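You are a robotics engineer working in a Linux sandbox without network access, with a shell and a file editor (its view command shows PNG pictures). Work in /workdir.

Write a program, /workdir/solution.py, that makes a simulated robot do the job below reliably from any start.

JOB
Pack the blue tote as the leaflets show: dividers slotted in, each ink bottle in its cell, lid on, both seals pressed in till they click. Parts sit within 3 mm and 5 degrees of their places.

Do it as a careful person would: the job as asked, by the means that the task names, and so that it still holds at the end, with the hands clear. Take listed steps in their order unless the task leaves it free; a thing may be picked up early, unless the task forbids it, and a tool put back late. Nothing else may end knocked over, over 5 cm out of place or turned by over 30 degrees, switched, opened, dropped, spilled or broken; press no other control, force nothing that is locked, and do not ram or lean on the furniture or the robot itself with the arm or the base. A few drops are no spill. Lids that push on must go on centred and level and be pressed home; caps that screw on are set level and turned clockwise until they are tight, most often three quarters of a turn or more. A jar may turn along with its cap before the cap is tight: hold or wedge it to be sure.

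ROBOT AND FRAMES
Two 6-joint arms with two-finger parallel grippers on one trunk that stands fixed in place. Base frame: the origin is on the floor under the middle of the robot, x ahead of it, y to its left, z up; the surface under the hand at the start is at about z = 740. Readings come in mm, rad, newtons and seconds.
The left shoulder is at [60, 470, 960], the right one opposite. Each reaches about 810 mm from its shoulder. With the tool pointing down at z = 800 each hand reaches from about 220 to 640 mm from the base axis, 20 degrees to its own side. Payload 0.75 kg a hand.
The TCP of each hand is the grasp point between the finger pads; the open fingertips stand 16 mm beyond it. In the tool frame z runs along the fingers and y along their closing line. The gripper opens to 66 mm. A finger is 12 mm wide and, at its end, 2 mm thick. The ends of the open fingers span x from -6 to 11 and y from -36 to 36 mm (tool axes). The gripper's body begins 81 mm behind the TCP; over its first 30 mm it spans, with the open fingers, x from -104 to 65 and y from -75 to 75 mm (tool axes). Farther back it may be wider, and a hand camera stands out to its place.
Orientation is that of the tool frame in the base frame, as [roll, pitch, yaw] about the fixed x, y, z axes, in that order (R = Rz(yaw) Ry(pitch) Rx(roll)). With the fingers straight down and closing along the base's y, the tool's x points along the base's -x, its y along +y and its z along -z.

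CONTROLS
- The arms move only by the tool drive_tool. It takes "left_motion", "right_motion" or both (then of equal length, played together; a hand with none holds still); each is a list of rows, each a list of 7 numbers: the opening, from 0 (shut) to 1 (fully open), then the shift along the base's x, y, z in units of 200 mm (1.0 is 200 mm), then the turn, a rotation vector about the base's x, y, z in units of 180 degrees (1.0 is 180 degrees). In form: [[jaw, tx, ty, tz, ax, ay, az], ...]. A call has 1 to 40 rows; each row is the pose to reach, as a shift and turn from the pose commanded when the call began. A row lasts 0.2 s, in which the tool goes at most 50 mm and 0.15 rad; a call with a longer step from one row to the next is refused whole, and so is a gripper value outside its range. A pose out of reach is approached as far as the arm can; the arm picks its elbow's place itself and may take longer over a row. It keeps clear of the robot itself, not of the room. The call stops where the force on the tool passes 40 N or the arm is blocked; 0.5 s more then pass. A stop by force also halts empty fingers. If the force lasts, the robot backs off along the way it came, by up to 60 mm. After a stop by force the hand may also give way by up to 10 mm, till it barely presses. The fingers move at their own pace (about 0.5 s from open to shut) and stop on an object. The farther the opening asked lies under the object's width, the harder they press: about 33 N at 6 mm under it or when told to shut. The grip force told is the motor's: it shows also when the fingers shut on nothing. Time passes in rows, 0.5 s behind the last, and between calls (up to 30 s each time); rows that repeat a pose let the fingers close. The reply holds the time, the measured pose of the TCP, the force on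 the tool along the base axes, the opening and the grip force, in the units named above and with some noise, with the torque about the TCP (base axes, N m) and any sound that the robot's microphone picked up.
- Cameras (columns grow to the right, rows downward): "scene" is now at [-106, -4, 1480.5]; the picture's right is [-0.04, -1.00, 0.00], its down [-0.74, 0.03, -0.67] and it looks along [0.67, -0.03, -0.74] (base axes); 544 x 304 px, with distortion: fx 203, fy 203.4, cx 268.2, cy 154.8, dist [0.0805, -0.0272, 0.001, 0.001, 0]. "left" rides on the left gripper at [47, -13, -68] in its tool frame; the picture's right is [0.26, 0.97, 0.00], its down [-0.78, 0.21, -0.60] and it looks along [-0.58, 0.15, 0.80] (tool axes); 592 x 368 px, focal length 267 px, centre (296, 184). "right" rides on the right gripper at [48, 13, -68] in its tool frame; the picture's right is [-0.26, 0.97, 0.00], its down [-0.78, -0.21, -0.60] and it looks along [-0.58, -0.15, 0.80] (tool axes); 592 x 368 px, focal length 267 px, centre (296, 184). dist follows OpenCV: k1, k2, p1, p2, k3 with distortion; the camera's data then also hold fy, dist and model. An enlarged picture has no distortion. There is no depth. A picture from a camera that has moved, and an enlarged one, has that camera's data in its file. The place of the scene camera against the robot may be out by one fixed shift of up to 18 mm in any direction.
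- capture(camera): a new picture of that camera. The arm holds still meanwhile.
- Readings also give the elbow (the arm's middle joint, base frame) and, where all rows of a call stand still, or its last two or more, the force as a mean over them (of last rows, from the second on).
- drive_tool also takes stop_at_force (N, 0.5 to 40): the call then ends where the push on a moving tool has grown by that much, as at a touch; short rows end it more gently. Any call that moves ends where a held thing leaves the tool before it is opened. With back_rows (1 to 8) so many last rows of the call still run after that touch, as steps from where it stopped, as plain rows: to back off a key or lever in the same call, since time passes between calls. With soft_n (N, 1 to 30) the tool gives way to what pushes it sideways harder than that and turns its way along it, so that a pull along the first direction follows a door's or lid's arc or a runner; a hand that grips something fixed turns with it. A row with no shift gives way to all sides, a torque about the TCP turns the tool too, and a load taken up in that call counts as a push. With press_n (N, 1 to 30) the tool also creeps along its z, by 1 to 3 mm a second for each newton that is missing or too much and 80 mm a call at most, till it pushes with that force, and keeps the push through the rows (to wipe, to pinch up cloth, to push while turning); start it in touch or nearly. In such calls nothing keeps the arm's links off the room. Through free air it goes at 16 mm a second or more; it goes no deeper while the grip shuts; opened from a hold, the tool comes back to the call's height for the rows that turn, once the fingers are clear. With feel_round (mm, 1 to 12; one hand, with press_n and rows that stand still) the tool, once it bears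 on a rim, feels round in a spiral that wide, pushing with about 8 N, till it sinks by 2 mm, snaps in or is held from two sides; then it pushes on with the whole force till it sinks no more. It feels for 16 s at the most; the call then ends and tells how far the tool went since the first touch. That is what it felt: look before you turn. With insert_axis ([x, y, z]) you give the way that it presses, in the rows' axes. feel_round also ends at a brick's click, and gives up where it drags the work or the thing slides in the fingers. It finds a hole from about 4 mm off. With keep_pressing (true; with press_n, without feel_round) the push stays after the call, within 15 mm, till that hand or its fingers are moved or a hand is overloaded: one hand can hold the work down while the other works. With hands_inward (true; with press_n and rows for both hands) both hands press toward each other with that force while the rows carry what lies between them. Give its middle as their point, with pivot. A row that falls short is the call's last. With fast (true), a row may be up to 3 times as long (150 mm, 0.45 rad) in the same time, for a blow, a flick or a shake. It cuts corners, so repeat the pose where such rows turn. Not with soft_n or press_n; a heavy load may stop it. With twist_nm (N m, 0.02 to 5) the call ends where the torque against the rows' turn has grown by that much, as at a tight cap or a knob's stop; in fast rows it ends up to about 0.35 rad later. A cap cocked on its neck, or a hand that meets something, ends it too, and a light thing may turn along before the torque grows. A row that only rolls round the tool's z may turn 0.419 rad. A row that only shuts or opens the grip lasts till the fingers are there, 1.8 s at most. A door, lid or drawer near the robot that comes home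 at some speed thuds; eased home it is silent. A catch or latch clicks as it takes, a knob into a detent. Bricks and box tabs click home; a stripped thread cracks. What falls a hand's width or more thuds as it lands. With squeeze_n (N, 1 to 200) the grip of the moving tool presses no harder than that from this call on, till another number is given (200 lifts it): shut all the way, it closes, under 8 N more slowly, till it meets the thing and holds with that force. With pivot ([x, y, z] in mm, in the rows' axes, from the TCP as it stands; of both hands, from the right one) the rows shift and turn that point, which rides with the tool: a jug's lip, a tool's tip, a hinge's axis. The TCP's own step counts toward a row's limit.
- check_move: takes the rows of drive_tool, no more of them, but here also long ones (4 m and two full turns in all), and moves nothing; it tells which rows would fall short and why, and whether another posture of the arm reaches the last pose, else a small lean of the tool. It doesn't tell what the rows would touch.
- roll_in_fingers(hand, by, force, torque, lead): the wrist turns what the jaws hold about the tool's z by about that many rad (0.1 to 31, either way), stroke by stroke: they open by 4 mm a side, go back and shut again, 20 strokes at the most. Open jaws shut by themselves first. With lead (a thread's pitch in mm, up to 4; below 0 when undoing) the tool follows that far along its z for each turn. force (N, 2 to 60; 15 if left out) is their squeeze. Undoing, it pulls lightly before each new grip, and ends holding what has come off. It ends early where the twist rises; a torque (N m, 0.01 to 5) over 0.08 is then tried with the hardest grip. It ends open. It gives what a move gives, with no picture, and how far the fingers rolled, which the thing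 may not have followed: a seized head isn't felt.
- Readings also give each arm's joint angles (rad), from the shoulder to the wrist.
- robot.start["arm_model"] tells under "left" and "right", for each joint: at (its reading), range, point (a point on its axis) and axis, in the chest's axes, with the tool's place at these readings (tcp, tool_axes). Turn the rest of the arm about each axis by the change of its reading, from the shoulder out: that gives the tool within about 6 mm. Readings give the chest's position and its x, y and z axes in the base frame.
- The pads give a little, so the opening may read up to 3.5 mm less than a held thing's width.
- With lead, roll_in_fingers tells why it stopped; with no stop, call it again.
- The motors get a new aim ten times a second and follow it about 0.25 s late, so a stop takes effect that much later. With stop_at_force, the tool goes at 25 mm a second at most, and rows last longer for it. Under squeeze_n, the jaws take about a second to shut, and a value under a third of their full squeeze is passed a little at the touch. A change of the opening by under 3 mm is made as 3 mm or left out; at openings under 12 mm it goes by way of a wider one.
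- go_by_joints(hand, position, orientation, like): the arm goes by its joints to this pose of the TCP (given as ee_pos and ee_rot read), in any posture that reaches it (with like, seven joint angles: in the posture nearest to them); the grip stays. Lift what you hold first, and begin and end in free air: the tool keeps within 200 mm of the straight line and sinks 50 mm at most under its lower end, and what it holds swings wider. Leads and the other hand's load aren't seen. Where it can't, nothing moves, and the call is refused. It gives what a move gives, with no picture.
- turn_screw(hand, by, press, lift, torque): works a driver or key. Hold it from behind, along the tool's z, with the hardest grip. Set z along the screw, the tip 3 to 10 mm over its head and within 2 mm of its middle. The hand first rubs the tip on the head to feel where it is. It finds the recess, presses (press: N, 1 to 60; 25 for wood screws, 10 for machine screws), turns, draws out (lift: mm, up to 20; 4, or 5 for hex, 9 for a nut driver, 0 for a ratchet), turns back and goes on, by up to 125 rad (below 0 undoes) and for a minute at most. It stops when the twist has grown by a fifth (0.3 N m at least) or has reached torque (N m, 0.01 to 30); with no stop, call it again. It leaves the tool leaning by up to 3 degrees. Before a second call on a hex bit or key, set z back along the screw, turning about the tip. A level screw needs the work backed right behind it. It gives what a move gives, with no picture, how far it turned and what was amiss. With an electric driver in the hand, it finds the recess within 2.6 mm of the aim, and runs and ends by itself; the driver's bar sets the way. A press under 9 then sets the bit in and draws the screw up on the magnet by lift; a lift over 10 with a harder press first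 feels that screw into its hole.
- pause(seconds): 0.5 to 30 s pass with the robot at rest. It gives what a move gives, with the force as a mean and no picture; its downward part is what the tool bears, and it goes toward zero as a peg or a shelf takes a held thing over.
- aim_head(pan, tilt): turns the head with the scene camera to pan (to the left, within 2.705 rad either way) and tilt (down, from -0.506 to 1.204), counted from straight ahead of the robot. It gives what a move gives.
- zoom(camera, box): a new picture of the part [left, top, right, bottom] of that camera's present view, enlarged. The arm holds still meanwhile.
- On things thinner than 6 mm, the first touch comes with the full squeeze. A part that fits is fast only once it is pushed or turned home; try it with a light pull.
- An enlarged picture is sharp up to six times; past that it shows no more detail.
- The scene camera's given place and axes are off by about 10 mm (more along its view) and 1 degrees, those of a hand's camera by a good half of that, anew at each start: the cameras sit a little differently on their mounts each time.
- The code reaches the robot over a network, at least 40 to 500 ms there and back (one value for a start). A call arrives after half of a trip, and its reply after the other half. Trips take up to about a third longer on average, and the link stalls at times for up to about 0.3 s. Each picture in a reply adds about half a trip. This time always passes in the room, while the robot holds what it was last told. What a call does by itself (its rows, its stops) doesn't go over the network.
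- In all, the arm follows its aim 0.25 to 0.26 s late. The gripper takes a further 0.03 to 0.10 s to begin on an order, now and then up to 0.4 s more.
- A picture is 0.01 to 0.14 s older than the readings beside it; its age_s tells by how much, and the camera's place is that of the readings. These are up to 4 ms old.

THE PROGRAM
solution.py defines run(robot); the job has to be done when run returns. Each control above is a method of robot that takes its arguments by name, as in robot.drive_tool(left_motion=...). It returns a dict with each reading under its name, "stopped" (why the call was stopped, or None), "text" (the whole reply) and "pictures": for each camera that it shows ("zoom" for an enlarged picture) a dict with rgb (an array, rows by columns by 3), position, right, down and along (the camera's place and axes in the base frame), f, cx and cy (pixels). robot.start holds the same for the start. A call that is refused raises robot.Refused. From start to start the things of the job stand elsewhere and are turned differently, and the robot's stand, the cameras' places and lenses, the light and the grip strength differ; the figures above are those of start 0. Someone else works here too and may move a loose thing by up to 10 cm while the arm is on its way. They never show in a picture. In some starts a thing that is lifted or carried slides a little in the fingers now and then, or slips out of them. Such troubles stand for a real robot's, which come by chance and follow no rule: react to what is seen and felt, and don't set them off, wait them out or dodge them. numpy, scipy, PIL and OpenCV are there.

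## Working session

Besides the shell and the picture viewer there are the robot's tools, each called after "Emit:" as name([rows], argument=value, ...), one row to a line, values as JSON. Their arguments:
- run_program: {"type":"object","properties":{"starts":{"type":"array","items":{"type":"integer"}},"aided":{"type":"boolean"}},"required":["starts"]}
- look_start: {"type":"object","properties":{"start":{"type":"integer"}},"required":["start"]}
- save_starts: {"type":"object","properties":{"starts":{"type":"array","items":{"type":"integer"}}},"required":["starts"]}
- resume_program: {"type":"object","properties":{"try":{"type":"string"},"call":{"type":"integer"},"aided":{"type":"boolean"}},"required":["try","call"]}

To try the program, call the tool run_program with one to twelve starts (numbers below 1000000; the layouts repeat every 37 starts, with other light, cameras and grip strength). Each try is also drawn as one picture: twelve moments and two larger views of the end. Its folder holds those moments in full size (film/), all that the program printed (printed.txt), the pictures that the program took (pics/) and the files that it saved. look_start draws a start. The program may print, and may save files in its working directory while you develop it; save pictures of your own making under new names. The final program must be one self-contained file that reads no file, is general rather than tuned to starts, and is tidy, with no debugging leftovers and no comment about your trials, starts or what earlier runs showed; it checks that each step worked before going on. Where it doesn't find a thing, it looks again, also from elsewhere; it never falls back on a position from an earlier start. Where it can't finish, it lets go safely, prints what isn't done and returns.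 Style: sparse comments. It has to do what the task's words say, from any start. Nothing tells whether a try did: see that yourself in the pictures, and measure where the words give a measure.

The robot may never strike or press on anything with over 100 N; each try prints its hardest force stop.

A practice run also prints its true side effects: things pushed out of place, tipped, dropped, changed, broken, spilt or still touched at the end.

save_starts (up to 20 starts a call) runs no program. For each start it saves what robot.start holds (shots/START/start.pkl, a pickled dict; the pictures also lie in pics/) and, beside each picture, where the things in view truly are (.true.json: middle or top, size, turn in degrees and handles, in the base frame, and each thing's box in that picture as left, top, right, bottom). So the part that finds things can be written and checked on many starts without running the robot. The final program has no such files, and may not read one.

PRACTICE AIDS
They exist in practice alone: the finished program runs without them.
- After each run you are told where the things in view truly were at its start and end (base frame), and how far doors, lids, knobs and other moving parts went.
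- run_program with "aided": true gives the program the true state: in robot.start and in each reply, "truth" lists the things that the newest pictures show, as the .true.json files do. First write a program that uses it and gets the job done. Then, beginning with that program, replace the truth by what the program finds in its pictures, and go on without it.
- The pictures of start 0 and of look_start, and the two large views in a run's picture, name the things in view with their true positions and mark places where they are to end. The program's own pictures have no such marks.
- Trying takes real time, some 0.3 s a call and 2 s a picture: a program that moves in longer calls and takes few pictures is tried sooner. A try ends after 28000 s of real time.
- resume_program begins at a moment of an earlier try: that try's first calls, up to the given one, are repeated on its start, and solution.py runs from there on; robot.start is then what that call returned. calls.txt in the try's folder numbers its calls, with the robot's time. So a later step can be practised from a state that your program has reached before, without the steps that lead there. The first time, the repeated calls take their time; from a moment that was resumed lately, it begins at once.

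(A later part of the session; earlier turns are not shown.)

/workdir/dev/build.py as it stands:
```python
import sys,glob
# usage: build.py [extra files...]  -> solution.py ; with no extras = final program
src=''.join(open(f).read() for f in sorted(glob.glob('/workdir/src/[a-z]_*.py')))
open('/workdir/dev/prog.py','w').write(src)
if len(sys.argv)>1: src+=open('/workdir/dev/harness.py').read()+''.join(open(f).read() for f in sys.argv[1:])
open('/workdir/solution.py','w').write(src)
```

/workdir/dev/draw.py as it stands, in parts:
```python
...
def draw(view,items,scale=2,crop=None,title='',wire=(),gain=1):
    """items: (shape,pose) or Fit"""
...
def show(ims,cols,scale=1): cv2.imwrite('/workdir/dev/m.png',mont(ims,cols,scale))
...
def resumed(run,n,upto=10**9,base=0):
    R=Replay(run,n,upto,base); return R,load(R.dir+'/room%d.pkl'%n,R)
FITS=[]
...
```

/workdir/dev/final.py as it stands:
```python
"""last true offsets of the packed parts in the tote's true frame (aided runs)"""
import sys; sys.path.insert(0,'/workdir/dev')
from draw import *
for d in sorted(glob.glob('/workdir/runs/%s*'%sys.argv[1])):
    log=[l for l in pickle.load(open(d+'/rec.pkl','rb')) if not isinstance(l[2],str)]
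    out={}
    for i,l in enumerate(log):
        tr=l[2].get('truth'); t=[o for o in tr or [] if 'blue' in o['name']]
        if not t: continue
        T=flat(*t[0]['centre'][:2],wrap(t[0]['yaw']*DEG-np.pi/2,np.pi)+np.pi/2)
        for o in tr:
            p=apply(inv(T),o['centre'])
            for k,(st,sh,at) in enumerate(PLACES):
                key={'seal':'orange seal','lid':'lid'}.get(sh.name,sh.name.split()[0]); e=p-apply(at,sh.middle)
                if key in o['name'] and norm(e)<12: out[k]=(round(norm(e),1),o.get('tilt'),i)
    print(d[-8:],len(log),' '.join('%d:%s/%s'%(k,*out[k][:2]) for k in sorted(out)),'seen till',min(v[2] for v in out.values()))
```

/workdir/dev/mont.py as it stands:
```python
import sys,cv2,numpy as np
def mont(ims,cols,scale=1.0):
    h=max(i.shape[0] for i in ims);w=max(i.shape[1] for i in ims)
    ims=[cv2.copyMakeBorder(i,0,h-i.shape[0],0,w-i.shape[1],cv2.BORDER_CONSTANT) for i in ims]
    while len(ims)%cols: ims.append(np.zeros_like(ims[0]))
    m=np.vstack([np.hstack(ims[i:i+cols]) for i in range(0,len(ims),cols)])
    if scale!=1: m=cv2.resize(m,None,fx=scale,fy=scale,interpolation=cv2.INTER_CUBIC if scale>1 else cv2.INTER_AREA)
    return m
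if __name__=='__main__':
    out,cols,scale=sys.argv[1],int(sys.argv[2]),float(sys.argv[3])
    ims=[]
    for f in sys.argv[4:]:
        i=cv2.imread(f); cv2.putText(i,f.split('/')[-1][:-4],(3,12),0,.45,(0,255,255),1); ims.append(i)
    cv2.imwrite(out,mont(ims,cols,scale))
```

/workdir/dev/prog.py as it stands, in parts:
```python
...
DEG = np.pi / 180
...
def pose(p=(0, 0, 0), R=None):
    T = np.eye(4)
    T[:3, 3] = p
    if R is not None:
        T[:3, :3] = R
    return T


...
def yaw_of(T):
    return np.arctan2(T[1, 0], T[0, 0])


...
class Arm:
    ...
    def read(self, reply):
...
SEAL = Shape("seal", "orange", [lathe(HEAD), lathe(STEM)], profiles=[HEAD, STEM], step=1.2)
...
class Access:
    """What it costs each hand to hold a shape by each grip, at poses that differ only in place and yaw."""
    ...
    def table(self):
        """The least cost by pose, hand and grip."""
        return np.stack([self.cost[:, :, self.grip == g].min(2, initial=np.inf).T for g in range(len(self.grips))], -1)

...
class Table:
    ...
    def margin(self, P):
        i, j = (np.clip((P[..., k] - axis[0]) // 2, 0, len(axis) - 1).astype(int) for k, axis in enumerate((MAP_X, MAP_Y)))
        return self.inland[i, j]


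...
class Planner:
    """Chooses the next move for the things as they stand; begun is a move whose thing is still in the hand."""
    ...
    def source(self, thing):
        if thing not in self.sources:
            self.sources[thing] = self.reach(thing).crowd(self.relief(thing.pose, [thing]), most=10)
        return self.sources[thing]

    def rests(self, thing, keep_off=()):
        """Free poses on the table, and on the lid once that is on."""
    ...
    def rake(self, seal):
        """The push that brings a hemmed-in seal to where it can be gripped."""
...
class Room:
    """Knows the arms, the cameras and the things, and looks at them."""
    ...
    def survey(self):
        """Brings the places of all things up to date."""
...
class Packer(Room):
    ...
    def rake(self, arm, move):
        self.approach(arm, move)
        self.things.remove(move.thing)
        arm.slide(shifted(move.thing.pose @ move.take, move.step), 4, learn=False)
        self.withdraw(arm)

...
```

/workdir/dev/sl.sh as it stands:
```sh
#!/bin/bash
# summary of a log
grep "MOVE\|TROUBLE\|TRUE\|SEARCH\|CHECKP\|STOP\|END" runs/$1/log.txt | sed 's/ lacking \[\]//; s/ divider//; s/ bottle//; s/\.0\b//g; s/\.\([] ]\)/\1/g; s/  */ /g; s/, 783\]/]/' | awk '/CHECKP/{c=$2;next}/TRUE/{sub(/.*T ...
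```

```bash
cd /workdir; cp -r src bak/v11; python dev/build.py; python dev/final.py 036; tail -62 runs/036_start384/log.txt | cut -c1-150 | grep -v "green\|yellow\|red bo\|black" | head -40; echo; cut -c1-170 runs/036_start387/log.txt | head -40
```

```text
start373 900 0:1.4/0 1:1.0/0 2:1.1/0 3:0.4/0 4:1.2/0 5:0.5/0 6:1.0/0 7:1.3/0 8:0.5/0 9:0.9/0 10:1.0/0 11:1.7/0 12:1.0/0 13:1.5/0 14:0.7/0 seen till 762
start375 917 0:0.0/0 1:0.0/0 2:0.0/0 3:0.0/0 4:0.8/0 5:0.8/0 6:0.6/0 7:1.5/0 8:1.5/0 9:0.6/0 10:1.6/0 11:0.8/0 12:0.0/0 13:2.0/0 14:1.0/0 seen till 751
start376 949 0:0.0/0 1:1.0/0 2:0.8/0 3:0.2/0 4:0.4/0 5:1.3/0 6:1.1/0 7:1.9/0 8:1.2/0 9:2.0/0 10:0.7/0 11:0.7/0 12:1.0/0 13:1.3/0 14:0.2/0 seen till 804
start377 930 0:0.0/0 1:0.0/0 2:0.9/0 3:0.9/0 4:1.2/0 5:1.6/0 6:0.4/0 7:1.4/0 8:1.8/0 9:0.8/0 10:0.9/0 11:1.6/0 12:0.0/0 13:0.9/0 14:0.9/0 seen till 795
start382 1001 0:1.0/0 1:0.0/0 2:1.3/0 3:0.6/0 4:2.2/0 5:1.3/0 6:1.5/0 7:0.9/0 8:1.0/0 9:0.5/0 10:0.6/0 11:1.5/0 12:1.0/0 13:1.5/0 14:0.7/0 seen till 861
start384 852 0:0.0/0 1:1.0/0 2:0.6/0 3:1.2/0 4:0.5/0 5:1.1/0 6:1.1/0 7:1.3/0 8:2.1/0 9:0.9/0 10:0.8/0 11:1.2/0 seen till 851
start386 1076 0:0.0/0 1:0.0/0 2:0.0/0 3:0.0/0 4:0.8/0 5:1.6/0 6:0.6/0 7:1.2/0 8:1.2/0 9:1.8/0 10:0.8/0 11:0.8/0 12:0.0/0 13:0.0/0 14:0.0/0 seen till 937
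   bring h90 miss[-1.   1.4 -1.5] F[-6.7 11.  -4. ] true[-94.8  35.1 129. ] tilt1
   bring h58 miss[0.  0.2 0.1] F[ 4.4 -4.4 -0.6] true[-95.5  33.   98. ] tilt1
   fit235 tote l n[106] s0.95 d[-0.1  0.5  0.5  0.   0.1 -0.1] sd[0.3 0.5 0.4 0.2 0.1 0.1]
   fit236 tote s n[92] s1.00 d[-0.   0.1 -0.  -0.   0.  -0. ] sd[0.2 0.3 0.3 0.  0.  0.1]
   fit237 tote r n[170] s0.98 d[-0.1  0.2  0.  -0.   0.   0. ] sd[0.2 0.1 0.3 0.  0.  0.1]
   bring h58 miss[-0.2  0.  -1.1] F[ 0.9  0.7 -2.1] true[-95.7  34.   97. ] tilt0
   bring h25 miss[0.7 0.5 0.1] F[-0.5  0.  -1.4] true[-95.5  33.   65. ] tilt1
   bring h1 miss[ 0.3 -0.2 -0.3] F[ 2.2 -3.5 -0.5] true[-95.5  33.   41. ] tilt1
   grip 38.6 true[-95.5  33.   40. ] tilt0
   withdraw true[-95.5  33.   40. ] tilt0
CHECKPOINT 832 t 1450.5
   fit240 tote s n[337] s1.00 d[ 0. -0. -0. -0. -0.  0.] sd[0.2 0.5 0.5 0.1 0.2 0.1]
   fit241 tote l n[324] s1.00 d[-0.2  1.6 -1.1  0.3  0.1 -0.2] sd[0.4 0.3 0.6 0.2 0.1 0.1]
   fit242 tote r n[318] s0.94 d[-0.1  1.  -0.8  0.2 -0.1  0.1] sd[0.5 0.2 0.5 0.2 0.1 0.1]
   fit259 long d s+l+r n[64, 76, 77] s0.84 d[-0.4  0.2  0.1  0.  -0.   0.1] sd[0.5 0.1 0.2 0.2 0.1 0.1]
   fit260 long d s+l+r n[65, 78, 76] s0.85 d[-0.6  0.3  0.2  0.3  0.1  0.2] sd[0.5 0.3 0.2 0.6 0.2 0.1]
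   fit261 short  s+l+r n[33, 22, 46] s0.87 d[-4.   0.1  0.4  0.   0.1 -0. ] sd[0.1 0.1 0.1 0.2 0.1 0.1]
   fit262 short  s+l+r n[53, 24, 36] s0.87 d[2.2 0.3 0.5 0.6 0.  0. ] sd[0.3 0.1 0.1 0.3 0.2 0.1]
   fit263 short  s+l+r n[40, 35, 21] s0.81 d[ 0.8 -0.2  0.6  0.  -0.1 -0.1] sd[0.3 0.1 0.1 0.2 0.1 0.1]
   fit264 short  s+l+r n[45, 34, 27] s0.91 d[ 2.3  0.   0.6  0.6 -0.2 -0.2] sd[0.3 0.2 0.1 0.4 0.2 0.1]
   fit265 short  s+l+r n[39, 37, 16] s0.90 d[-3.1 -0.1  0.5 -0.  -0.  -0. ] sd[0.3 0.1 0.1 0.2 0.1 0.1]
   fit266 short  s+l+r n[39, 38, 17] s0.90 d[-3.1 -0.2  0.6 -0.4  0.  -0.1] sd[0.3 0.3 0.1 0.6 0.2 0.1]
TROUBLE audit short divider True
SEARCH [] -> []
   fit267 tote s n[338] s1.00 d[-0.   0.1 -0.   0.  -0.   0. ] sd[0.2 0.5 0.5 0.1 0.2 0.1]
   fit268 tote l n[324] s1.00 d[ 0.   1.4 -1.1  0.3  0.1 -0.2] sd[0.4 0.3 0.6 0.2 0.1 0.1]
   fit269 tote r n[324] s0.96 d[-0.   1.  -0.8  0.2 -0.1  0.1] sd[0.5 0.2 0.4 0.2 0.1 0.1]
SEARCH [] -> []
   fit270 tote s n[337] s1.00 d[ 0.  -0.1 -0.  -0.  -0.   0. ] sd[0.2 0.5 0.5 0.1 0.2 0.1]
   fit271 tote l n[324] s1.00 d[ 0.1  1.2 -1.1  0.3  0.1 -0.2] sd[0.4 0.3 0.6 0.2 0.1 0.1]
   fit272 tote r n[324] s0.96 d[-0.   0.9 -0.8  0.2 -0.1  0.1] sd[0.5 0.2 0.4 0.2 0.1 0.1]
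STOPPED no short divider is in sight and reach : room.work()
         ~~~~~~~~~^^
  File "solution.py", line 1915, in work
    move = self.next_move()
  File "solution.py", line 2122, in next_move
    t0 = time.process_time(); m = nm(s)
                                  ~~^^^
  File "solution.py", line 1905, in next_move
    raise Trouble(f"no {self.undone()[0].name} is in sight and reach")

CAL left True 15 [-1.  -0.2  0.3  1.9  1.8  1.3]
CAL right True 29 [ 0.9  0.3 -0.4 -1.1 -1.  -1.1]
CHECKPOINT 43 t 103.6
SEARCH ['short divider'] -> []
   fit1 tote s n[338] s1.00 d[-0.   0.1  0.1  0.  -0.  -0. ] sd[0.2 0.6 0.5 0.1 0.2 0.2]
   fit2 tote l n[338] s1.00 d[-0.1 -0.4 -0.1  0.   0.1 -0.1] sd[0.4 0.2 0.5 0.2 0.1 0.1]
   fit3 tote r n[337] s1.00 d[-0.3 -1.1 -0.  -0.  -0.  -0. ] sd[0.6 0.3 0.6 0.2 0.1 0.1]
MOVE left tote [526.  61.]->[530. 140.] place None cost 0.0 tilt 0,0 cpu 22 lacking []
   fit4 tote s n[337] s1.00 d[ 0.  0.  0.  0. -0.  0.] sd[0.1 0.5 0.4 0.1 0.1 0.1]
   fit5 tote l n[0] s0.00 d[-0.1  0.2 -0.1  0.   0.   0. ] sd
TROUBLE the tote is not where it was
   grip 65.9 
   withdraw 
CHECKPOINT 85 t 156.5
STOPPED no long divider is in sight and reach y: room.work()
         ~~~~~~~~~^^
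  File "solution.py", line 1915, in work
    move = self.next_move()
  File "solution.py", line 2122, in next_move
    t0 = time.process_time(); m = nm(s)
                                  ~~^^^
  File "solution.py", line 1905, in next_move
    raise Trouble(f"no {self.undone()[0].name} is in sight and reach")
prog.Trouble: no long divider is in sight and reach

END 15 156.5 cpu 36.842106095Traceback (most recent call last):
  File "/workdir/dev/final.py", line 16, in <module>
    print(d[-8:],len(log),' '.join('%d:%s/%s'%(k,*out[k][:2]) for k in sorted(out)),'seen till',min(v[2] for v in out.values()))
                                                                                                ~~~^^^^^^^^^^^^^^^^^^^^^^^^^^^^
ValueError: min() iterable argument is empty
```

```bash
cd /workdir; sed -i "s/min(v\[2\] for v in out.values())/min([v[2] for v in out.values()],default=0)/" dev/final.py; python dev/final.py 036_start38[89];python dev/final.py 036_start39; cat > /tmp/t.py <<'E'
exec(open('/workdir/dev/draw.py').read())
R,room=resumed('036_start387',85)
sp=Room.spots
def spots(s,*a,**k):
    r=sp(s,*a,**k); print('spots',r); return r
Room.spots=spots
try: room.survey()
except (End,Trouble) as e: print('end',e)
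ims=[]
for f in FITS:
    print(f.shape.name,f.count,f.expected,f.share,f.prior[:3,3],yaw_of(f.prior)/DEG,f.pose[:3,3],yaw_of(f.pose)/DEG); ims.append(draw(f.views[0],[f],1.1))
show(ims[:6],3)
E
python /tmp/t.py
```

```text
start388 1123 0:0.0/0 1:1.0/0 2:1.0/1 3:1.3/0 4:5.4/0 5:4.9/0 6:3.1/0 7:5.6/0 8:3.8/0 9:3.3/0 10:1.1/0 11:1.1/0 12:1.0/0 14:1.0/0 seen till 880
start389 1093 0:0.0/0 1:0.0/0 2:1.3/0 3:0.5/0 4:1.0/0 6:0.4/0 7:0.4/0 8:4.9/0 9:1.4/0 11:1.5/0 seen till 1066
start391 1010 0:1.0/0 1:1.4/0 2:0.6/0 3:1.3/0 4:1.7/0 5:1.8/0 6:1.1/0 7:1.3/0 8:1.1/0 9:0.5/0 10:0.8/0 11:1.2/0 12:1.0/0 13:1.3/0 14:1.0/0 seen till 875
start392 941 0:0.0/0 1:1.0/0 2:0.1/0 3:0.1/0 4:0.4/0 5:0.4/0 6:0.5/0 7:1.5/0 8:1.8/0 9:0.5/0 10:0.9/0 11:0.4/0 12:0.0/0 13:0.4/0 14:0.6/0 seen till 795
spots [(np.float64(620.0), np.float64(-36.0), np.float64(1.3613568165555772)), (np.float64(476.0), np.float64(-338.0), np.float64(0.9424777960769379)), (np.float64(564.0), np.float64(-186.0), np.float64(1.0471975511965976)), (np.float64(570.0), np.float64(116.0), np.float64(2.0943951023931953)), (np.float64(338.0), np.float64(-420.0), np.float64(0.8377580409572781))]
end the tote is not to be seen
tote 37 338 0.10946745562130178 [526.14  61.39 740.04] 95.5366034165877 [514.65  61.35 739.91] 95.1703824894792
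tote 92 338 0.27218934911242604 [620.   -36.   740.04] 78.0 [603.26 -15.99 739.94] 74.27134294370438
tote 25 338 0.07396449704142012 [ 476.   -338.    740.04] 54.0 [ 477.35 -334.03  740.05] 52.50283825060626
tote 57 338 0.16863905325443787 [ 564.   -186.    740.04] 59.99999999999999 [ 556.78 -184.86  740.03] 63.31925312192608
tote 45 338 0.13313609467455623 [570.   116.   740.04] 119.99999999999999 [563.94 112.86 740.02] 118.10371741680746
tote 41 338 0.12130177514792899 [ 338.   -420.    740.04] 48.0 [ 340.06 -418.3   740.03] 39.98993529422088
```

View /workdir/dev/m.png

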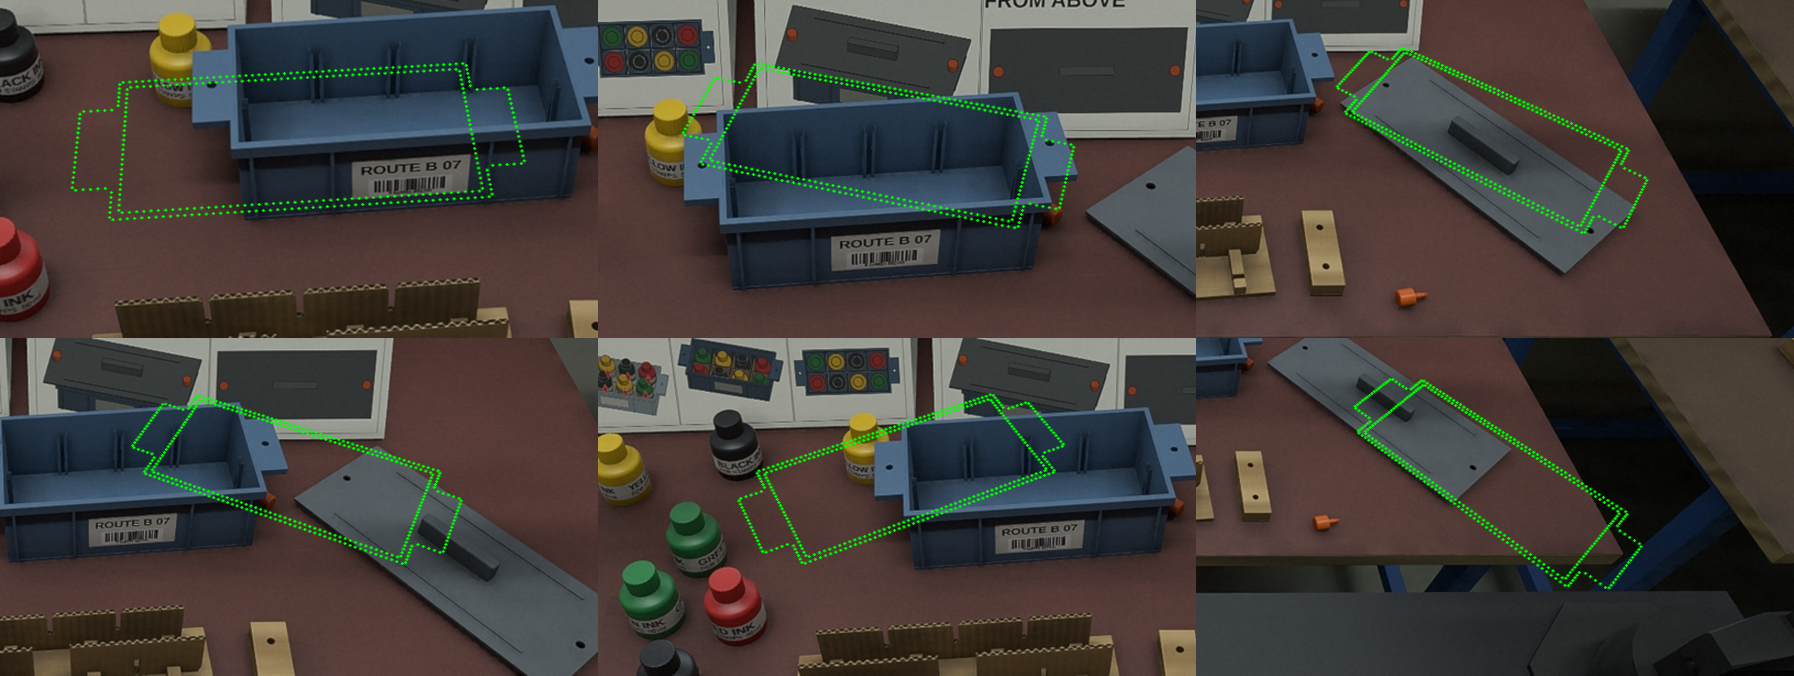

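```bash
cd /workdir; dev/sl.sh 036_start388 | tail -14; echo; awk '/MOVE left black.*place 8/{c++} c>=1' runs/036_start389/log.txt | grep -v " tote [lsr] n" | cut -c1-165 | head -64
```

```text
717 MOVE left green [621 65]->[414 -92] place 5 cost 4.6 tilt 31,30 cpu 3 => [ 1.6 -2 -0.3] tilt 0 yaw -28 tote [465, -5] 81
782 TROUBLE audit green True
782 MOVE right green [417 -91]->[414 -92] place 5 cost 0.6 tilt 0,0 cpu 7 => [ 0.1 0.8 -0.3] tilt 0 yaw -43 tote [465, -5] 81
830 MOVE right lid [ 423 -424]->[461 -1] place 12 cost 0.6 tilt 26,27 cpu 8 => [-1.1 0.8 0 ] tilt 0 yaw 0 tote [464, -5] 81
882 MOVE right seal [ 332 -140]->[ 339 -269] place None cost 9.2 tilt 29,29 cpu 3 => [-0.8 -4.2 0 ] tilt 91 yaw -32 tote [464, -5] 81
914 MOVE right seal [ 338 -272]->[ 438 -148] place 14 cost 2 tilt 30,60 cpu 2 => [-1 0.9 0 ] tilt 0 yaw -32 tote [464, -5] 81
972 MOVE right lid [460 -3]->[ 460 -100] place None cost 0.6 tilt 26,27 cpu 3 => [ 0.2 -1 0 ] tilt 0 yaw 0 tote [464, -107] 81
1004 MOVE right lid [ 462 -104]->[ 490 -160] place None cost 0.1 tilt 8,8 cpu 2 => [-0.9 -1.1 0 ] tilt 0 yaw 0 tote [490, -164] 82
1034 MOVE right lid [ 489 -161]->[ 540 -240] place None cost 0.1 tilt 0,0 cpu 2 => [-0.8 -1.1 0 ] tilt 0 yaw 0 tote [539, -244] 81
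1066 MOVE right lid [ 539 -241]->[460 120] place None cost 3 tilt 44,45 cpu 5 => [1 0.2 0 ] tilt 0 yaw 0 tote [468, 115] 81
1105 SEARCH [] -> []
1105 SEARCH [] -> []
1105 STOPPED no seal is in sight and reach n
1105 END 1 1905.4 cpu 158.20929601

MOVE left black bottle [333. 301.]->[526.   4.] place 8 cost 1.1 tilt 30,30 cpu 2 lacking []
   fit201 black  l n[94] s0.86 d[ 1.8  2.4  0.1  0.  -0.  -0. ] sd[0.1 0.2 0.2 0.1 0.1 3. ]
   fit202 black  l n[68] s0.78 d[-0.6 -0.5  0.2  0.  -0.  -0. ] sd[0.1 0.2 0.1 0.1 0.1 2. ]
   grip 49.8 true[ 97.2 -30.8  40. ] tilt0
   grip 28.8 
   withdraw true[233.  204.2  49. ] tilt0
   fit206 black  l+s+r n[34, 51, 51] s0.63 d[-0.3  0.   3.5  0.   0.1  0. ] sd[0.1 0.1 0.1 0.1 0.1 0.1]
   fit207 black  l+s+r n[35, 51, 50] s0.63 d[-0.3 -0.   3.6  0.3  0.2 -0. ] sd[0.1 0.1 0.1 0.2 0.2 0.6]
   bring h90 miss[ 0.1 -0.1 -0.7] F[-0.2 -0.4 -1.2] true[-31.8 -32.7 119. ] tilt1
   bring h58 miss[-0.   0.  -0.8] F[-3.2  2.3 -2.1] true[-31.8 -32.7  87. ] tilt1
   fit211 black  l+s+r n[34, 47, 52] s0.65 d[ 0.1  0.4 -0.2 -0.   0.   0. ] sd[0.1 0.1 0.1 0.1 0.1 0.1]
   fit212 black  l+s+r n[34, 48, 52] s0.65 d[ 0.2  0.3 -0.3 -0.   0.2  0. ] sd[0.1 0.1 0.1 0.2 0.2 0.6]
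   bring h58 miss[ 0.  -0.  -1.1] F[-2.1  2.7 -2.3] true[-31.8 -32.7  87. ] tilt1
   bring h25 miss[-0.5  0.3  0.1] F[-5.6  6.9 -1.7] true[-30.9 -31.6  55. ] tilt1
   bring h1 miss[ 2.4 -2.4  8.8] F[ 5.4 -6.   6.1] true[-34.5 -35.1  41. ] tilt1
   bring h90 miss[-0.4  0.3 -5. ] F[ 3.4 -3.8 -1.8] true[-29.9 -31.4 116. ] tilt2
   fit216 black  l+s+r n[32, 49, 44] s0.59 d[-0.6 -0.4  0.3  0.   0.1  0. ] sd[0.1 0.1 0.1 0.1 0.1 0.1]
   fit217 black  l+s+r n[28, 50, 46] s0.57 d[-0.5  0.  -0.1 -0.2  0.9  0. ] sd[0.1 0.1 0.1 0.3 0.2 0.6]
   bring h90 miss[ 0.   0.1 -0.9] F[ 0.3 -1.1 -1.7] true[-31.8 -32.7 119. ] tilt2
   bring h58 miss[-0.4 -0.2  0.1] F[ 3.  -2.5 -0.9] true[-31.8 -32.7  88. ] tilt2
   fit221 black  l+s+r n[34, 47, 51] s0.63 d[ 0.   0.2 -0.3 -0.   0.   0. ] sd[0.1 0.1 0.1 0.1 0.1 0.1]
   fit222 black  l+s+r n[34, 47, 51] s0.63 d[ 0.2  0.6 -0.6 -0.9  1.2 -0. ] sd[0.1 0.1 0.1 0.2 0.2 0.6]
   bring h58 miss[0.6 0.3 0.5] F[-1.1  0.4 -0.6] true[-31.6 -33.7  89. ] tilt2
   bring h25 miss[-0.4  0.1 -1. ] F[ 5.1 -4.3 -1.9] true[-31.9 -31.7  54. ] tilt2
   bring h1 miss[ 2.2 -2.4  9.3] F[-8.1  8.4  8.7] true[-34.5 -35.1  41. ] tilt1
   bring h90 miss[-0.7  0.9 -6.3] F[-3.8  2.8 -4.4] true[-29.9 -31.4 114. ] tilt2
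   fit226 black  l+s+r n[27, 50, 42] s0.56 d[-0.1  0.2 -0.1  0.   0.   0. ] sd[0.1 0.1 0.1 0.1 0.1 0.1]
   fit227 black  l+s+r n[31, 50, 45] s0.58 d[ 0.1  0.5 -0.3 -0.5  0.9 -0. ] sd[0.1 0.1 0.1 0.2 0.2 0.6]
   bring h90 miss[ 0.2  0.6 -0.7] F[ 5.1 -4.6 -1.8] true[-30.8 -32.6 120. ] tilt2
   bring h58 miss[-0.   0.2  0.6] F[ 2.1 -1.3 -2. ] true[-31.8 -32.7  88. ] tilt2
   fit231 black  l+s+r n[34, 48, 50] s0.63 d[ 0.3  0.3 -0.6 -0.   0.  -0. ] sd[0.1 0.1 0.1 0.1 0.1 0.1]
   fit232 black  l+s+r n[34, 48, 51] s0.63 d[ 0.5  0.6 -0.6 -0.8  1.1 -0. ] sd[0.1 0.1 0.1 0.2 0.2 0.6]
   bring h58 miss[ 0.1 -0.1 -0.1] F[ 0.1  0.5 -2.6] true[-31.8 -32.7  88. ] tilt2
   bring h25 miss[-0.2 -0.4 -0.8] F[ 2.1 -2.1 -1. ] true[-31.8 -32.7  55. ] tilt2
   bring h1 miss[ 1.8 -2.2  8.6] F[-8.5  8.5  5.4] true[-34.5 -35.1  41. ] tilt1
   bring h90 miss[-1.7  0.6 -5. ] F[-7.4  7.  -5.6] true[-31.1 -30.6 116. ] tilt2
TROUBLE the black bottle does not go in
   withdraw true[-31.9 -31.7 122. ] tilt2
CHECKPOINT 774 t 1402.7
MOVE left black bottle [405. 267.]->[526.   4.] place 8 cost 0.9 tilt 42,30 cpu 1 lacking []
   withdraw true[227.2 115.6 363. ] tilt49
   fit238 black  l+s+r n[33, 48, 44] s0.56 d[-0.5 -0.9  0.8 -0.   0.  -0. ] sd[0.1 0.1 0.1 0.1 0.1 0.1]
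   fit239 black  l+s+r n[34, 48, 47] s0.57 d[-0.4 -0.9  0.8 -0.1  0.3 -0. ] sd[0.1 0.1 0.1 0.2 0.2 0.6]
   bring h90 miss[ 0.2 -0.   1.9] F[11.4 -8.8 -0.3] true[-31.8 -32.7 122. ] tilt0
   bring h58 miss[-0.1  0.2 -1.2] F[ 5.2 -4.8 -1. ] true[-30.9 -31.6  87. ] tilt1
   fit243 black  l+s+r n[35, 51, 53] s0.60 d[-0.1 -0.2  0.3  0.   0.   0. ] sd[0.1 0.1 0.1 0.1 0.1 0.1]
   fit244 black  l+s+r n[35, 51, 52] s0.59 d[ 0.1 -0.2  0.5 -0.1  0.5 -0. ] sd[0.1 0.1 0.1 0.2 0.2 0.6]
   bring h58 miss[-0.2 -0.5 -0.4] F[ 5.2 -3.5 -1.1] true[-31.8 -32.7  88. ] tilt0
   bring h25 miss[-0.1 -0.2  0.3] F[ 1.7 -0.4 -0.8] true[-31.8 -32.7  55. ] tilt0
   bring h1 miss[ 2.3 -2.3  9. ] F[-7.1  5.3  6. ] true[-33.3 -36.   40. ] tilt0
   bring h90 miss[-0.3  0.1 -1.9] F[ 2.1 -2.2 -0.5] true[-30.8 -32.6 118. ] tilt1
   fit248 black  l+s+r n[33, 45, 45] s0.55 d[-0.1 -0.1 -0.3 -0.   0.   0. ] sd[0.1 0.1 0.1 0.1 0.1 0.1]
   fit249 black  l+s+r n[33, 45, 46] s0.55 d[-0.  -0.  -0.1 -0.3  0.2 -0. ] sd[0.1 0.1 0.1 0.2 0.2 0.6]
   bring h90 miss[ 0.   0.3 -0.4] F[ 9.8 -7.9 -1.5] true[-30.8 -32.6 120. ] tilt1
   bring h58 miss[ 0.4  0.1 -0.1] F[ 2.7 -3.  -1.8] true[-30.8 -32.6  88. ] tilt1
   fit253 black  l+s+r n[38, 51, 53] s0.62 d[ 0.  -0.2  0.7 -0.   0.   0. ] sd[0.1 0.1 0.1 0.1 0.1 0.1]
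   fit254 black  l+s+r n[39, 48, 55] s0.61 d[ 0.2  0.   0.7 -0.8  0.8 -0. ] sd[0.1 0.1 0.1 0.2 0.2 0.6]
   bring h58 miss[-0.4  0.4 -1. ] F[ 0.8  0.3 -2.5] true[-30.8 -32.6  87. ] tilt1
   bring h25 miss[ 0.5 -0.2  0.1] F[ 8.9 -6.4 -1.8] true[-31.6 -33.7  55. ] tilt1
   bring h1 miss[ 2.  -2.3  9.4] F[ 3.7 -2.8  7.5] true[-33.3 -36.   40. ] tilt0
   bring h90 miss[ 0.1  0.3 -4.3] F[ 12.9 -11.9  -0.4] true[-30.8 -32.6 116. ] tilt1
   fit258 black  l+s+r n[39, 42, 50] s0.56 d[ 0.1  0.1 -0.7 -0.   0.1  0. ] sd[0.1 0.1 0.1 0.1 0.1 0.1]
   fit259 black  l+s+r n[39, 44, 50] s0.57 d[ 0.2  0.2 -0.8 -0.3  0.4 -0. ] sd[0.1 0.1 0.1 0.2 0.2 0.6]
   bring h90 miss[ 0.2 -0.3  0.1] F[ 0.2 -0.1 -2.5] true[-30.8 -32.6 120. ] tilt1
```

```bash
cd /workdir; cat > /tmp/t.py <<'E'
exec(open('/workdir/dev/draw.py').read())
d='/workdir/runs/036_start389/fits/'
show([cv2.imread(d+f+'.jpg') for f in ('207_0','207_1','207_2','202_0')],2)
E
python /tmp/t.py; dev/sl.sh 036_start389 | tail -12; tail -30 runs/036_start389/log.txt | cut -c1-160
```

```text
620 MOVE left green [430 360]->[544 132] place 4 cost 0.9 tilt 23,23 cpu 2 => [ 0.2 0 -0.3] tilt 0 yaw 44 tote [493, 42] -97
670 MOVE left black [333 301]->[526 4] place 8 cost 1.1 tilt 30,30 cpu 2
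670 TROUBLE the black does not go in
774 MOVE left black [405 267]->[526 4] place 8 cost 0.9 tilt 42,30 cpu 1
774 TROUBLE the black does not go in
875 MOVE left black [403 267]->[526 4] place 8 cost 0.6 tilt 42,30 cpu 1
875 TROUBLE the black does not go in
995 MOVE left black [405 266]->[526 4] place 8 cost 0.9 tilt 42,30 cpu 1
995 TROUBLE the black is not seen in the hand
995  STOP 1089 stopped in row 8 (left hand): the held thing left the tool; the commanded pose is now the measured 
995 STOPPED the arm was stopped arm.offset), 45)
995 END 6 1965.2 cpu 121.570782972
   fit318 black  l+s+r n[39, 53, 51] s0.61 d[ 0.2 -0.   0.4 -0.5  0.7 -0. ] sd[0.1 0.1 0.1 0.2 0.2 0.6]
   bring h58 miss[ 0.1  0.3 -0.6] F[-3.4  1.4 -1.7] true[-30.8 -32.6  87. ] tilt1
   bring h25 miss[-0.2 -0.3  2.1] F[ 2.4 -2.5 -1.5] true[-31.8 -32.7  57. ] tilt1
   bring h1 miss[ 3.2 -2.7  9.1] F[ 7.1 -5.8  6.4] true[-34.2 -37.1  40. ] tilt0
   bring h90 miss[-0.3  0.4 -0.7] F[-3.2  2.4 -2.4] true[-30.9 -31.6 119. ] tilt1
   fit319 tote l n[75] s1.00 d[-1.1 -1.5  0.3 -0.2  0.2  0.1] sd[0.5 0.4 0.4 0.2 0.2 0.2]
   fit320 tote s n[312] s1.00 d[-0. -0.  0.  0. -0. -0.] sd[0.1 0.3 0.3 0.  0.  0.1]
   fit321 tote r n[209] s0.87 d[-0.1 -0.2 -0.   0.  -0.  -0. ] sd[0.3 0.1 0.2 0.  0.  0. ]
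   fit322 black  l+s+r n[34, 45, 47] s0.51 d[-0.1 -0.3 -0.1 -0.   0.  -0. ] sd[0.1 0.1 0.1 0.1 0.1 0.1]
   fit323 black  l+s+r n[35, 49, 49] s0.54 d[-0.7 -0.7 -0.3  1.  -1.3  0. ] sd[0.1 0.1 0.1 0.2 0.2 0.6]
   bring h90 miss[-1.3  1.  -1.7] F[ 1.3  0.  -3.1] true[-31.9 -31.7 114. ] tilt1
   bring h58 miss[-0.3 -0.5 -0.3] F[-1.8  1.  -2.6] true[-32.6 -33.8  83. ] tilt1
   fit324 tote l n[78] s1.00 d[ 0.9  1.3 -0.2  0.2 -0.1 -0. ] sd[0.6 0.3 0.3 0.2 0.2 0.2]
   fit325 tote s n[279] s1.00 d[-0. -0.  0. -0. -0. -0.] sd[0.1 0.3 0.3 0.  0.  0.1]
   fit326 tote r n[193] s0.86 d[-0.1 -0.2 -0.1 -0.   0.  -0.1] sd[0.2 0.1 0.2 0.  0.  0. ]
   fit327 black  l+s+r n[30, 36, 45] s0.48 d[ 0.3 -0.1  1.8 -0.   0.   0. ] sd[0.1 0.1 0.1 0.1 0.1 0.1]
   fit328 black  l+s+r n[38, 53, 51] s0.55 d[ 0.5 -0.3 -4.8 -1.9  1.2 -0. ] sd[0.1 0.1 0.1 0.2 0.2 0.6]
TROUBLE the black bottle is not seen in the hand
   withdraw true[-31.6 -33.7 117. ] tilt1
  STOP 1089 stopped in row 8 (left hand): the held thing left the tool; the commanded pose is now the measured one
STOPPED the arm was stopped  arm.offset), 45)
    ~~~~~~~~~~~^^^^^^^^^^^^^^^^^^^^^^^^^^^^^^^^^^^^^^^^^^^^^^^^^^^^^^^^^^^^^
  File "solution.py", line 1423, in travel
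    must(arm.swing(*stops, arm.joints(goal), pace=pace), "the arm was stopped")
    ~~~~^^^^^^^^^^^^^^^^^^^^^^^^^^^^^^^^^^^^^^^^^^^^^^^^^^^^^^^^^^^^^^^^^^^^^^^
  File "solution.py", line 30, in must
    raise Trouble(otherwise)
prog.Trouble: the arm was stopped

END 6 1965.2 cpu 121.570782972
```

View /workdir/dev/m.png

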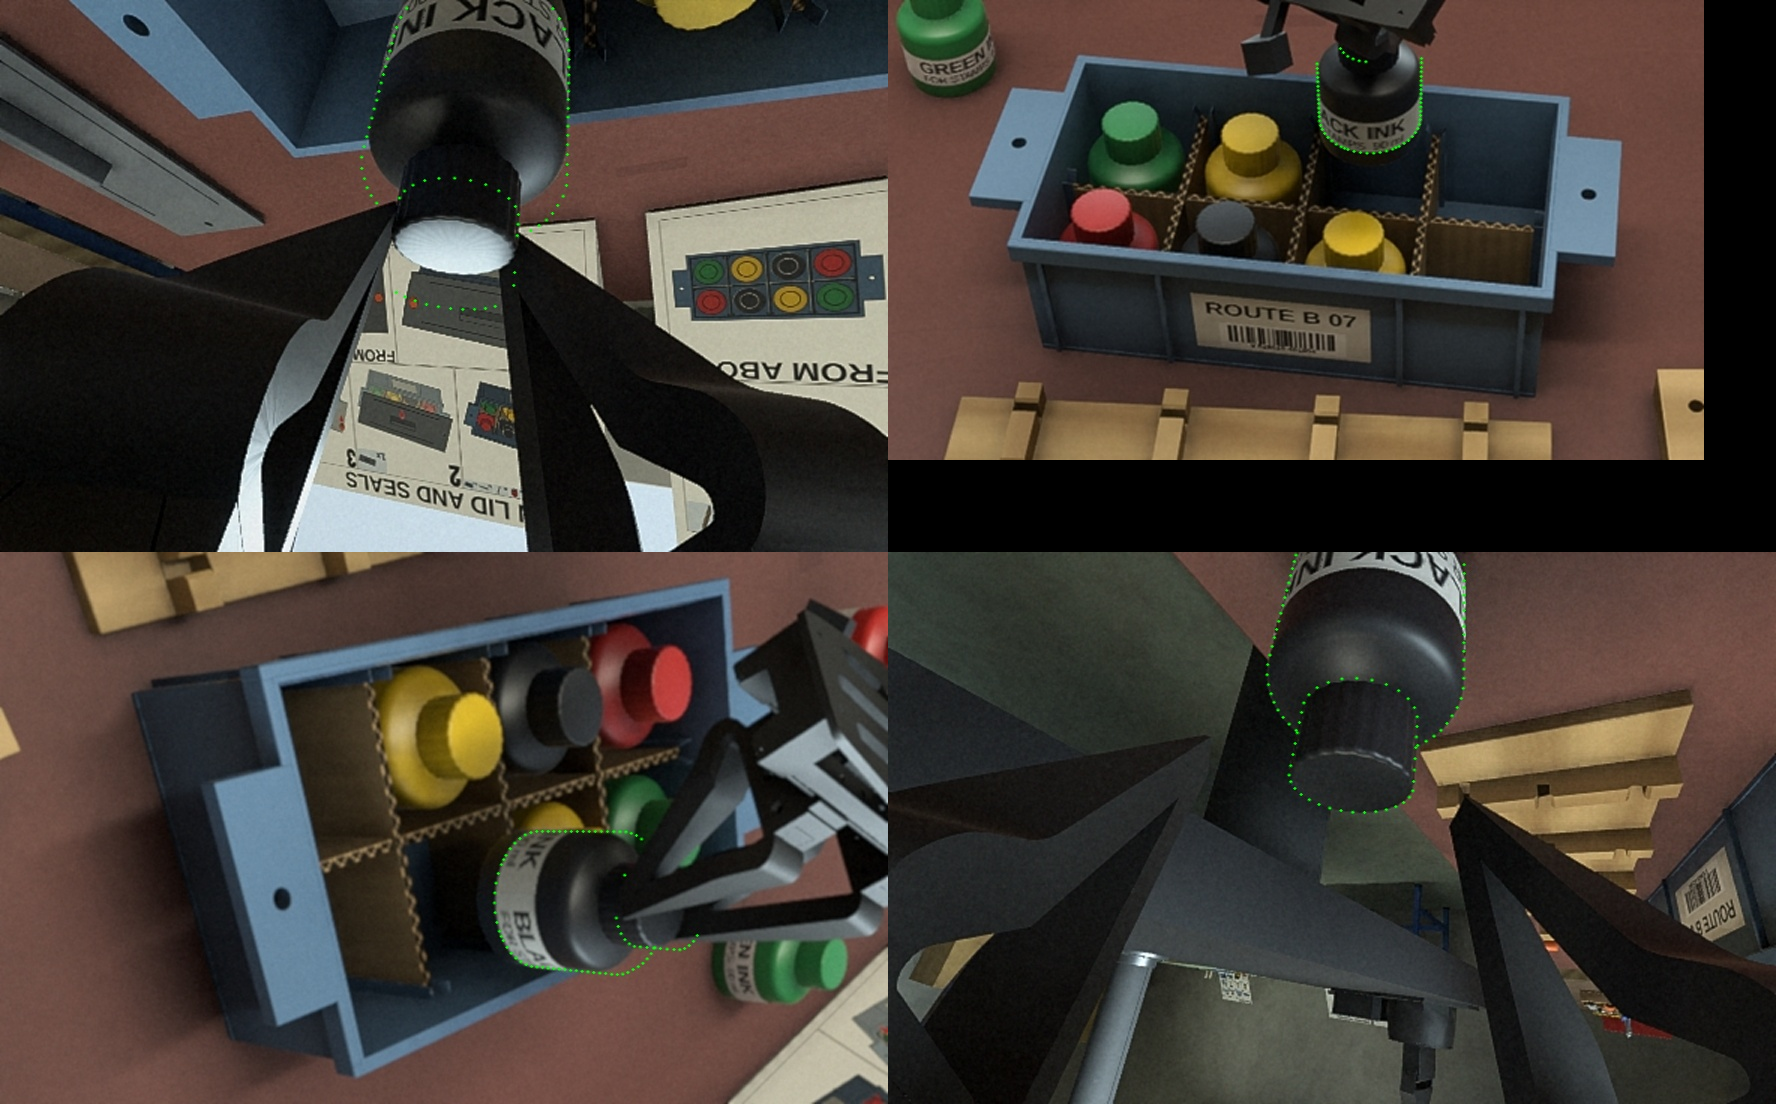

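```bash
cd /workdir; dev/sl.sh 036_start388 | head -20; cat > /tmp/t.py <<'E'
exec(open('/workdir/dev/draw.py').read())
R,room=resumed('036_start388',972)
room.survey()
for t in room.things: print(t.name,t.pose[:3,3],t.place,t.failures)
P=Planner(room.things,room.table)
s=[t for t in P.loose if t.shape is SEAL][0]
print(s.pose, room.table.margin(s.pose[:3,3]))
print('free',Access(SEAL,[s.pose],35).table()[0])
print('crowded',P.source(s).table()[0])
print(P.rake(s))
print('rests',len(P.rests(s)))
v=room.last[1]
show([draw(v,[(t.shape,t.pose,t) for t in room.things],2.5)],1)
E
python /tmp/t.py
```

```text
45 MOVE right long [347 39]->[478 -69] place 0 cost 0.3 tilt 17,17 cpu 20 => [0 0 0] tilt 0 yaw 0 tote [481, -72] 89
121 MOVE right short [302 -36]->[ 478 -133] place 3 cost 0.1 tilt 8,8 cpu 4 => [-0 0.9 0 ] tilt 0 yaw 0 tote [482, -72] 89
172 MOVE right short [284 124]->[479 -68] place 1 cost 1.8 tilt 9,8 cpu 3 => [0 0 0] tilt 0 yaw 0 tote [482, -72] 89
223 MOVE right short [320 122]->[479 -4] place 2 cost 3.1 tilt 18,17 cpu 3 => [0 0.1 0 ] tilt 0 yaw 0 tote [482, -72] 89
277 MOVE right tote [479 -68]->[460 0] place None cost 0.4 tilt 0,0 cpu 2 => [ 4 -4 0] tilt 0 yaw 0 tote [464, -4] 81
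311 MOVE left black [439 276]->[434 36] place 9 cost 0.2 tilt 17,16 cpu 1 => [ 0.2 0.9 -0.3] tilt 0 yaw -5 tote [464, -4] 81
374 MOVE left red [358 275]->[443 100] place 11 cost 0.4 tilt 0,0 cpu 4 => [-0.4 -0.1 -0.3] tilt 0 yaw -21 tote [464, -4] 81
431 MOVE left yellow [607 167]->[498 26] place 6 cost 0.5 tilt 31,30 cpu 3 => [ 0.5 0.2 -0.3] tilt 0 yaw -18 tote [464, -4] 81
484 MOVE left green [570 461]->[508 90] place 4 cost 0.8 tilt 23,23 cpu 4 => [-0.1 -0.8 -0.3] tilt 0 yaw -42 tote [464, -4] 81
538 MOVE left yellow [329 467]->[424 -27] place 7 cost 1 tilt 30,30 cpu 3 => [-0.3 -1.2 -0.3] tilt 0 yaw 11 tote [464, -4] 81
591 MOVE left black [443 184]->[488 -37] place 8 cost 1.1 tilt 31,30 cpu 3 => [-0.3 0 -0.3] tilt 0 yaw 31 tote [465, -5] 81
651 MOVE left red [424 408]->[ 479 -102] place 10 cost 2.3 tilt 39,39 cpu 3 => [ 0.2 1.1 -0.3] tilt 0 yaw -19 tote [465, -5] 81
717 MOVE left green [621 65]->[414 -92] place 5 cost 4.6 tilt 31,30 cpu 3 => [ 1.6 -2 -0.3] tilt 0 yaw -28 tote [465, -5] 81
782 TROUBLE audit green True
782 MOVE right green [417 -91]->[414 -92] place 5 cost 0.6 tilt 0,0 cpu 7 => [ 0.1 0.8 -0.3] tilt 0 yaw -43 tote [465, -5] 81
830 MOVE right lid [ 423 -424]->[461 -1] place 12 cost 0.6 tilt 26,27 cpu 8 => [-1.1 0.8 0 ] tilt 0 yaw 0 tote [464, -5] 81
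882 MOVE right seal [ 332 -140]->[ 339 -269] place None cost 9.2 tilt 29,29 cpu 3 => [-0.8 -4.2 0 ] tilt 91 yaw -32 tote [464, -5] 81
914 MOVE right seal [ 338 -272]->[ 438 -148] place 14 cost 2 tilt 30,60 cpu 2 => [-1 0.9 0 ] tilt 0 yaw -32 tote [464, -5] 81
972 MOVE right lid [460 -3]->[ 460 -100] place None cost 0.6 tilt 26,27 cpu 3 => [ 0.2 -1 0 ] tilt 0 yaw 0 tote [464, -107] 81
tote [459.88  -2.6  739.95] None 0
rack [310.71  41.52 739.17] None 0
lid [460.21  -2.62 819.95] 12 0
holder [ 313.9 -228.   739.5] None 0
green bottle [412.93 -92.95 744.13] 5 0
green bottle [506.87  87.75 743.78] 4 0
yellow bottle [422.86 -29.21 744.1 ] 7 0
yellow bottle [496.94  24.01 743.81] 6 0
red bottle [ 477.16 -102.95  743.86] 10 0
red bottle [442.65  97.75 744.05] 11 0
black bottle [432.72  34.02 744.07] 9 0
black bottle [487.09 -39.22 743.83] 8 0
seal [ 437.56 -147.86  814.01] 14 0
seal [ 223.82 -231.13  748.92] None 0
long divider [459.9   -2.6  743.95] 0 0
short divider [469.76  60.64 743.93] 2 0
short divider [450.05 -65.84 743.98] 3 0
short divider [459.9   -2.6  743.95] 1 0
[[   0.      0.55    0.83  223.82]
 [   0.     -0.83    0.55 -231.13]
 [   1.     -0.     -0.    748.92]
 [   0.      0.      0.      1.  ]] 0.0
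free [[ inf  inf  inf  inf  inf  inf  inf  inf  inf  inf  inf  inf  inf  inf  inf  inf  inf  inf  inf  inf  inf  inf 2.42 2.38  inf  inf  inf  inf  inf  inf  inf  inf]
 [0.06  inf 0.02  inf 0.01  inf 0.03  inf 0.13  inf 0.5   inf 1.13 1.36  inf  inf  inf  inf  inf  inf  inf  inf 1.09 1.03  inf 2.76  inf 2.76  inf 2.9   inf 2.93]]
crowded [[inf inf inf inf inf inf inf inf inf inf inf inf inf inf inf inf inf inf inf inf inf inf inf inf inf inf inf inf inf inf inf inf]
 [inf inf inf inf inf inf inf inf inf inf inf inf inf inf inf inf inf inf inf inf inf inf inf inf inf inf inf inf inf inf inf inf]]
None
rests 1780
```

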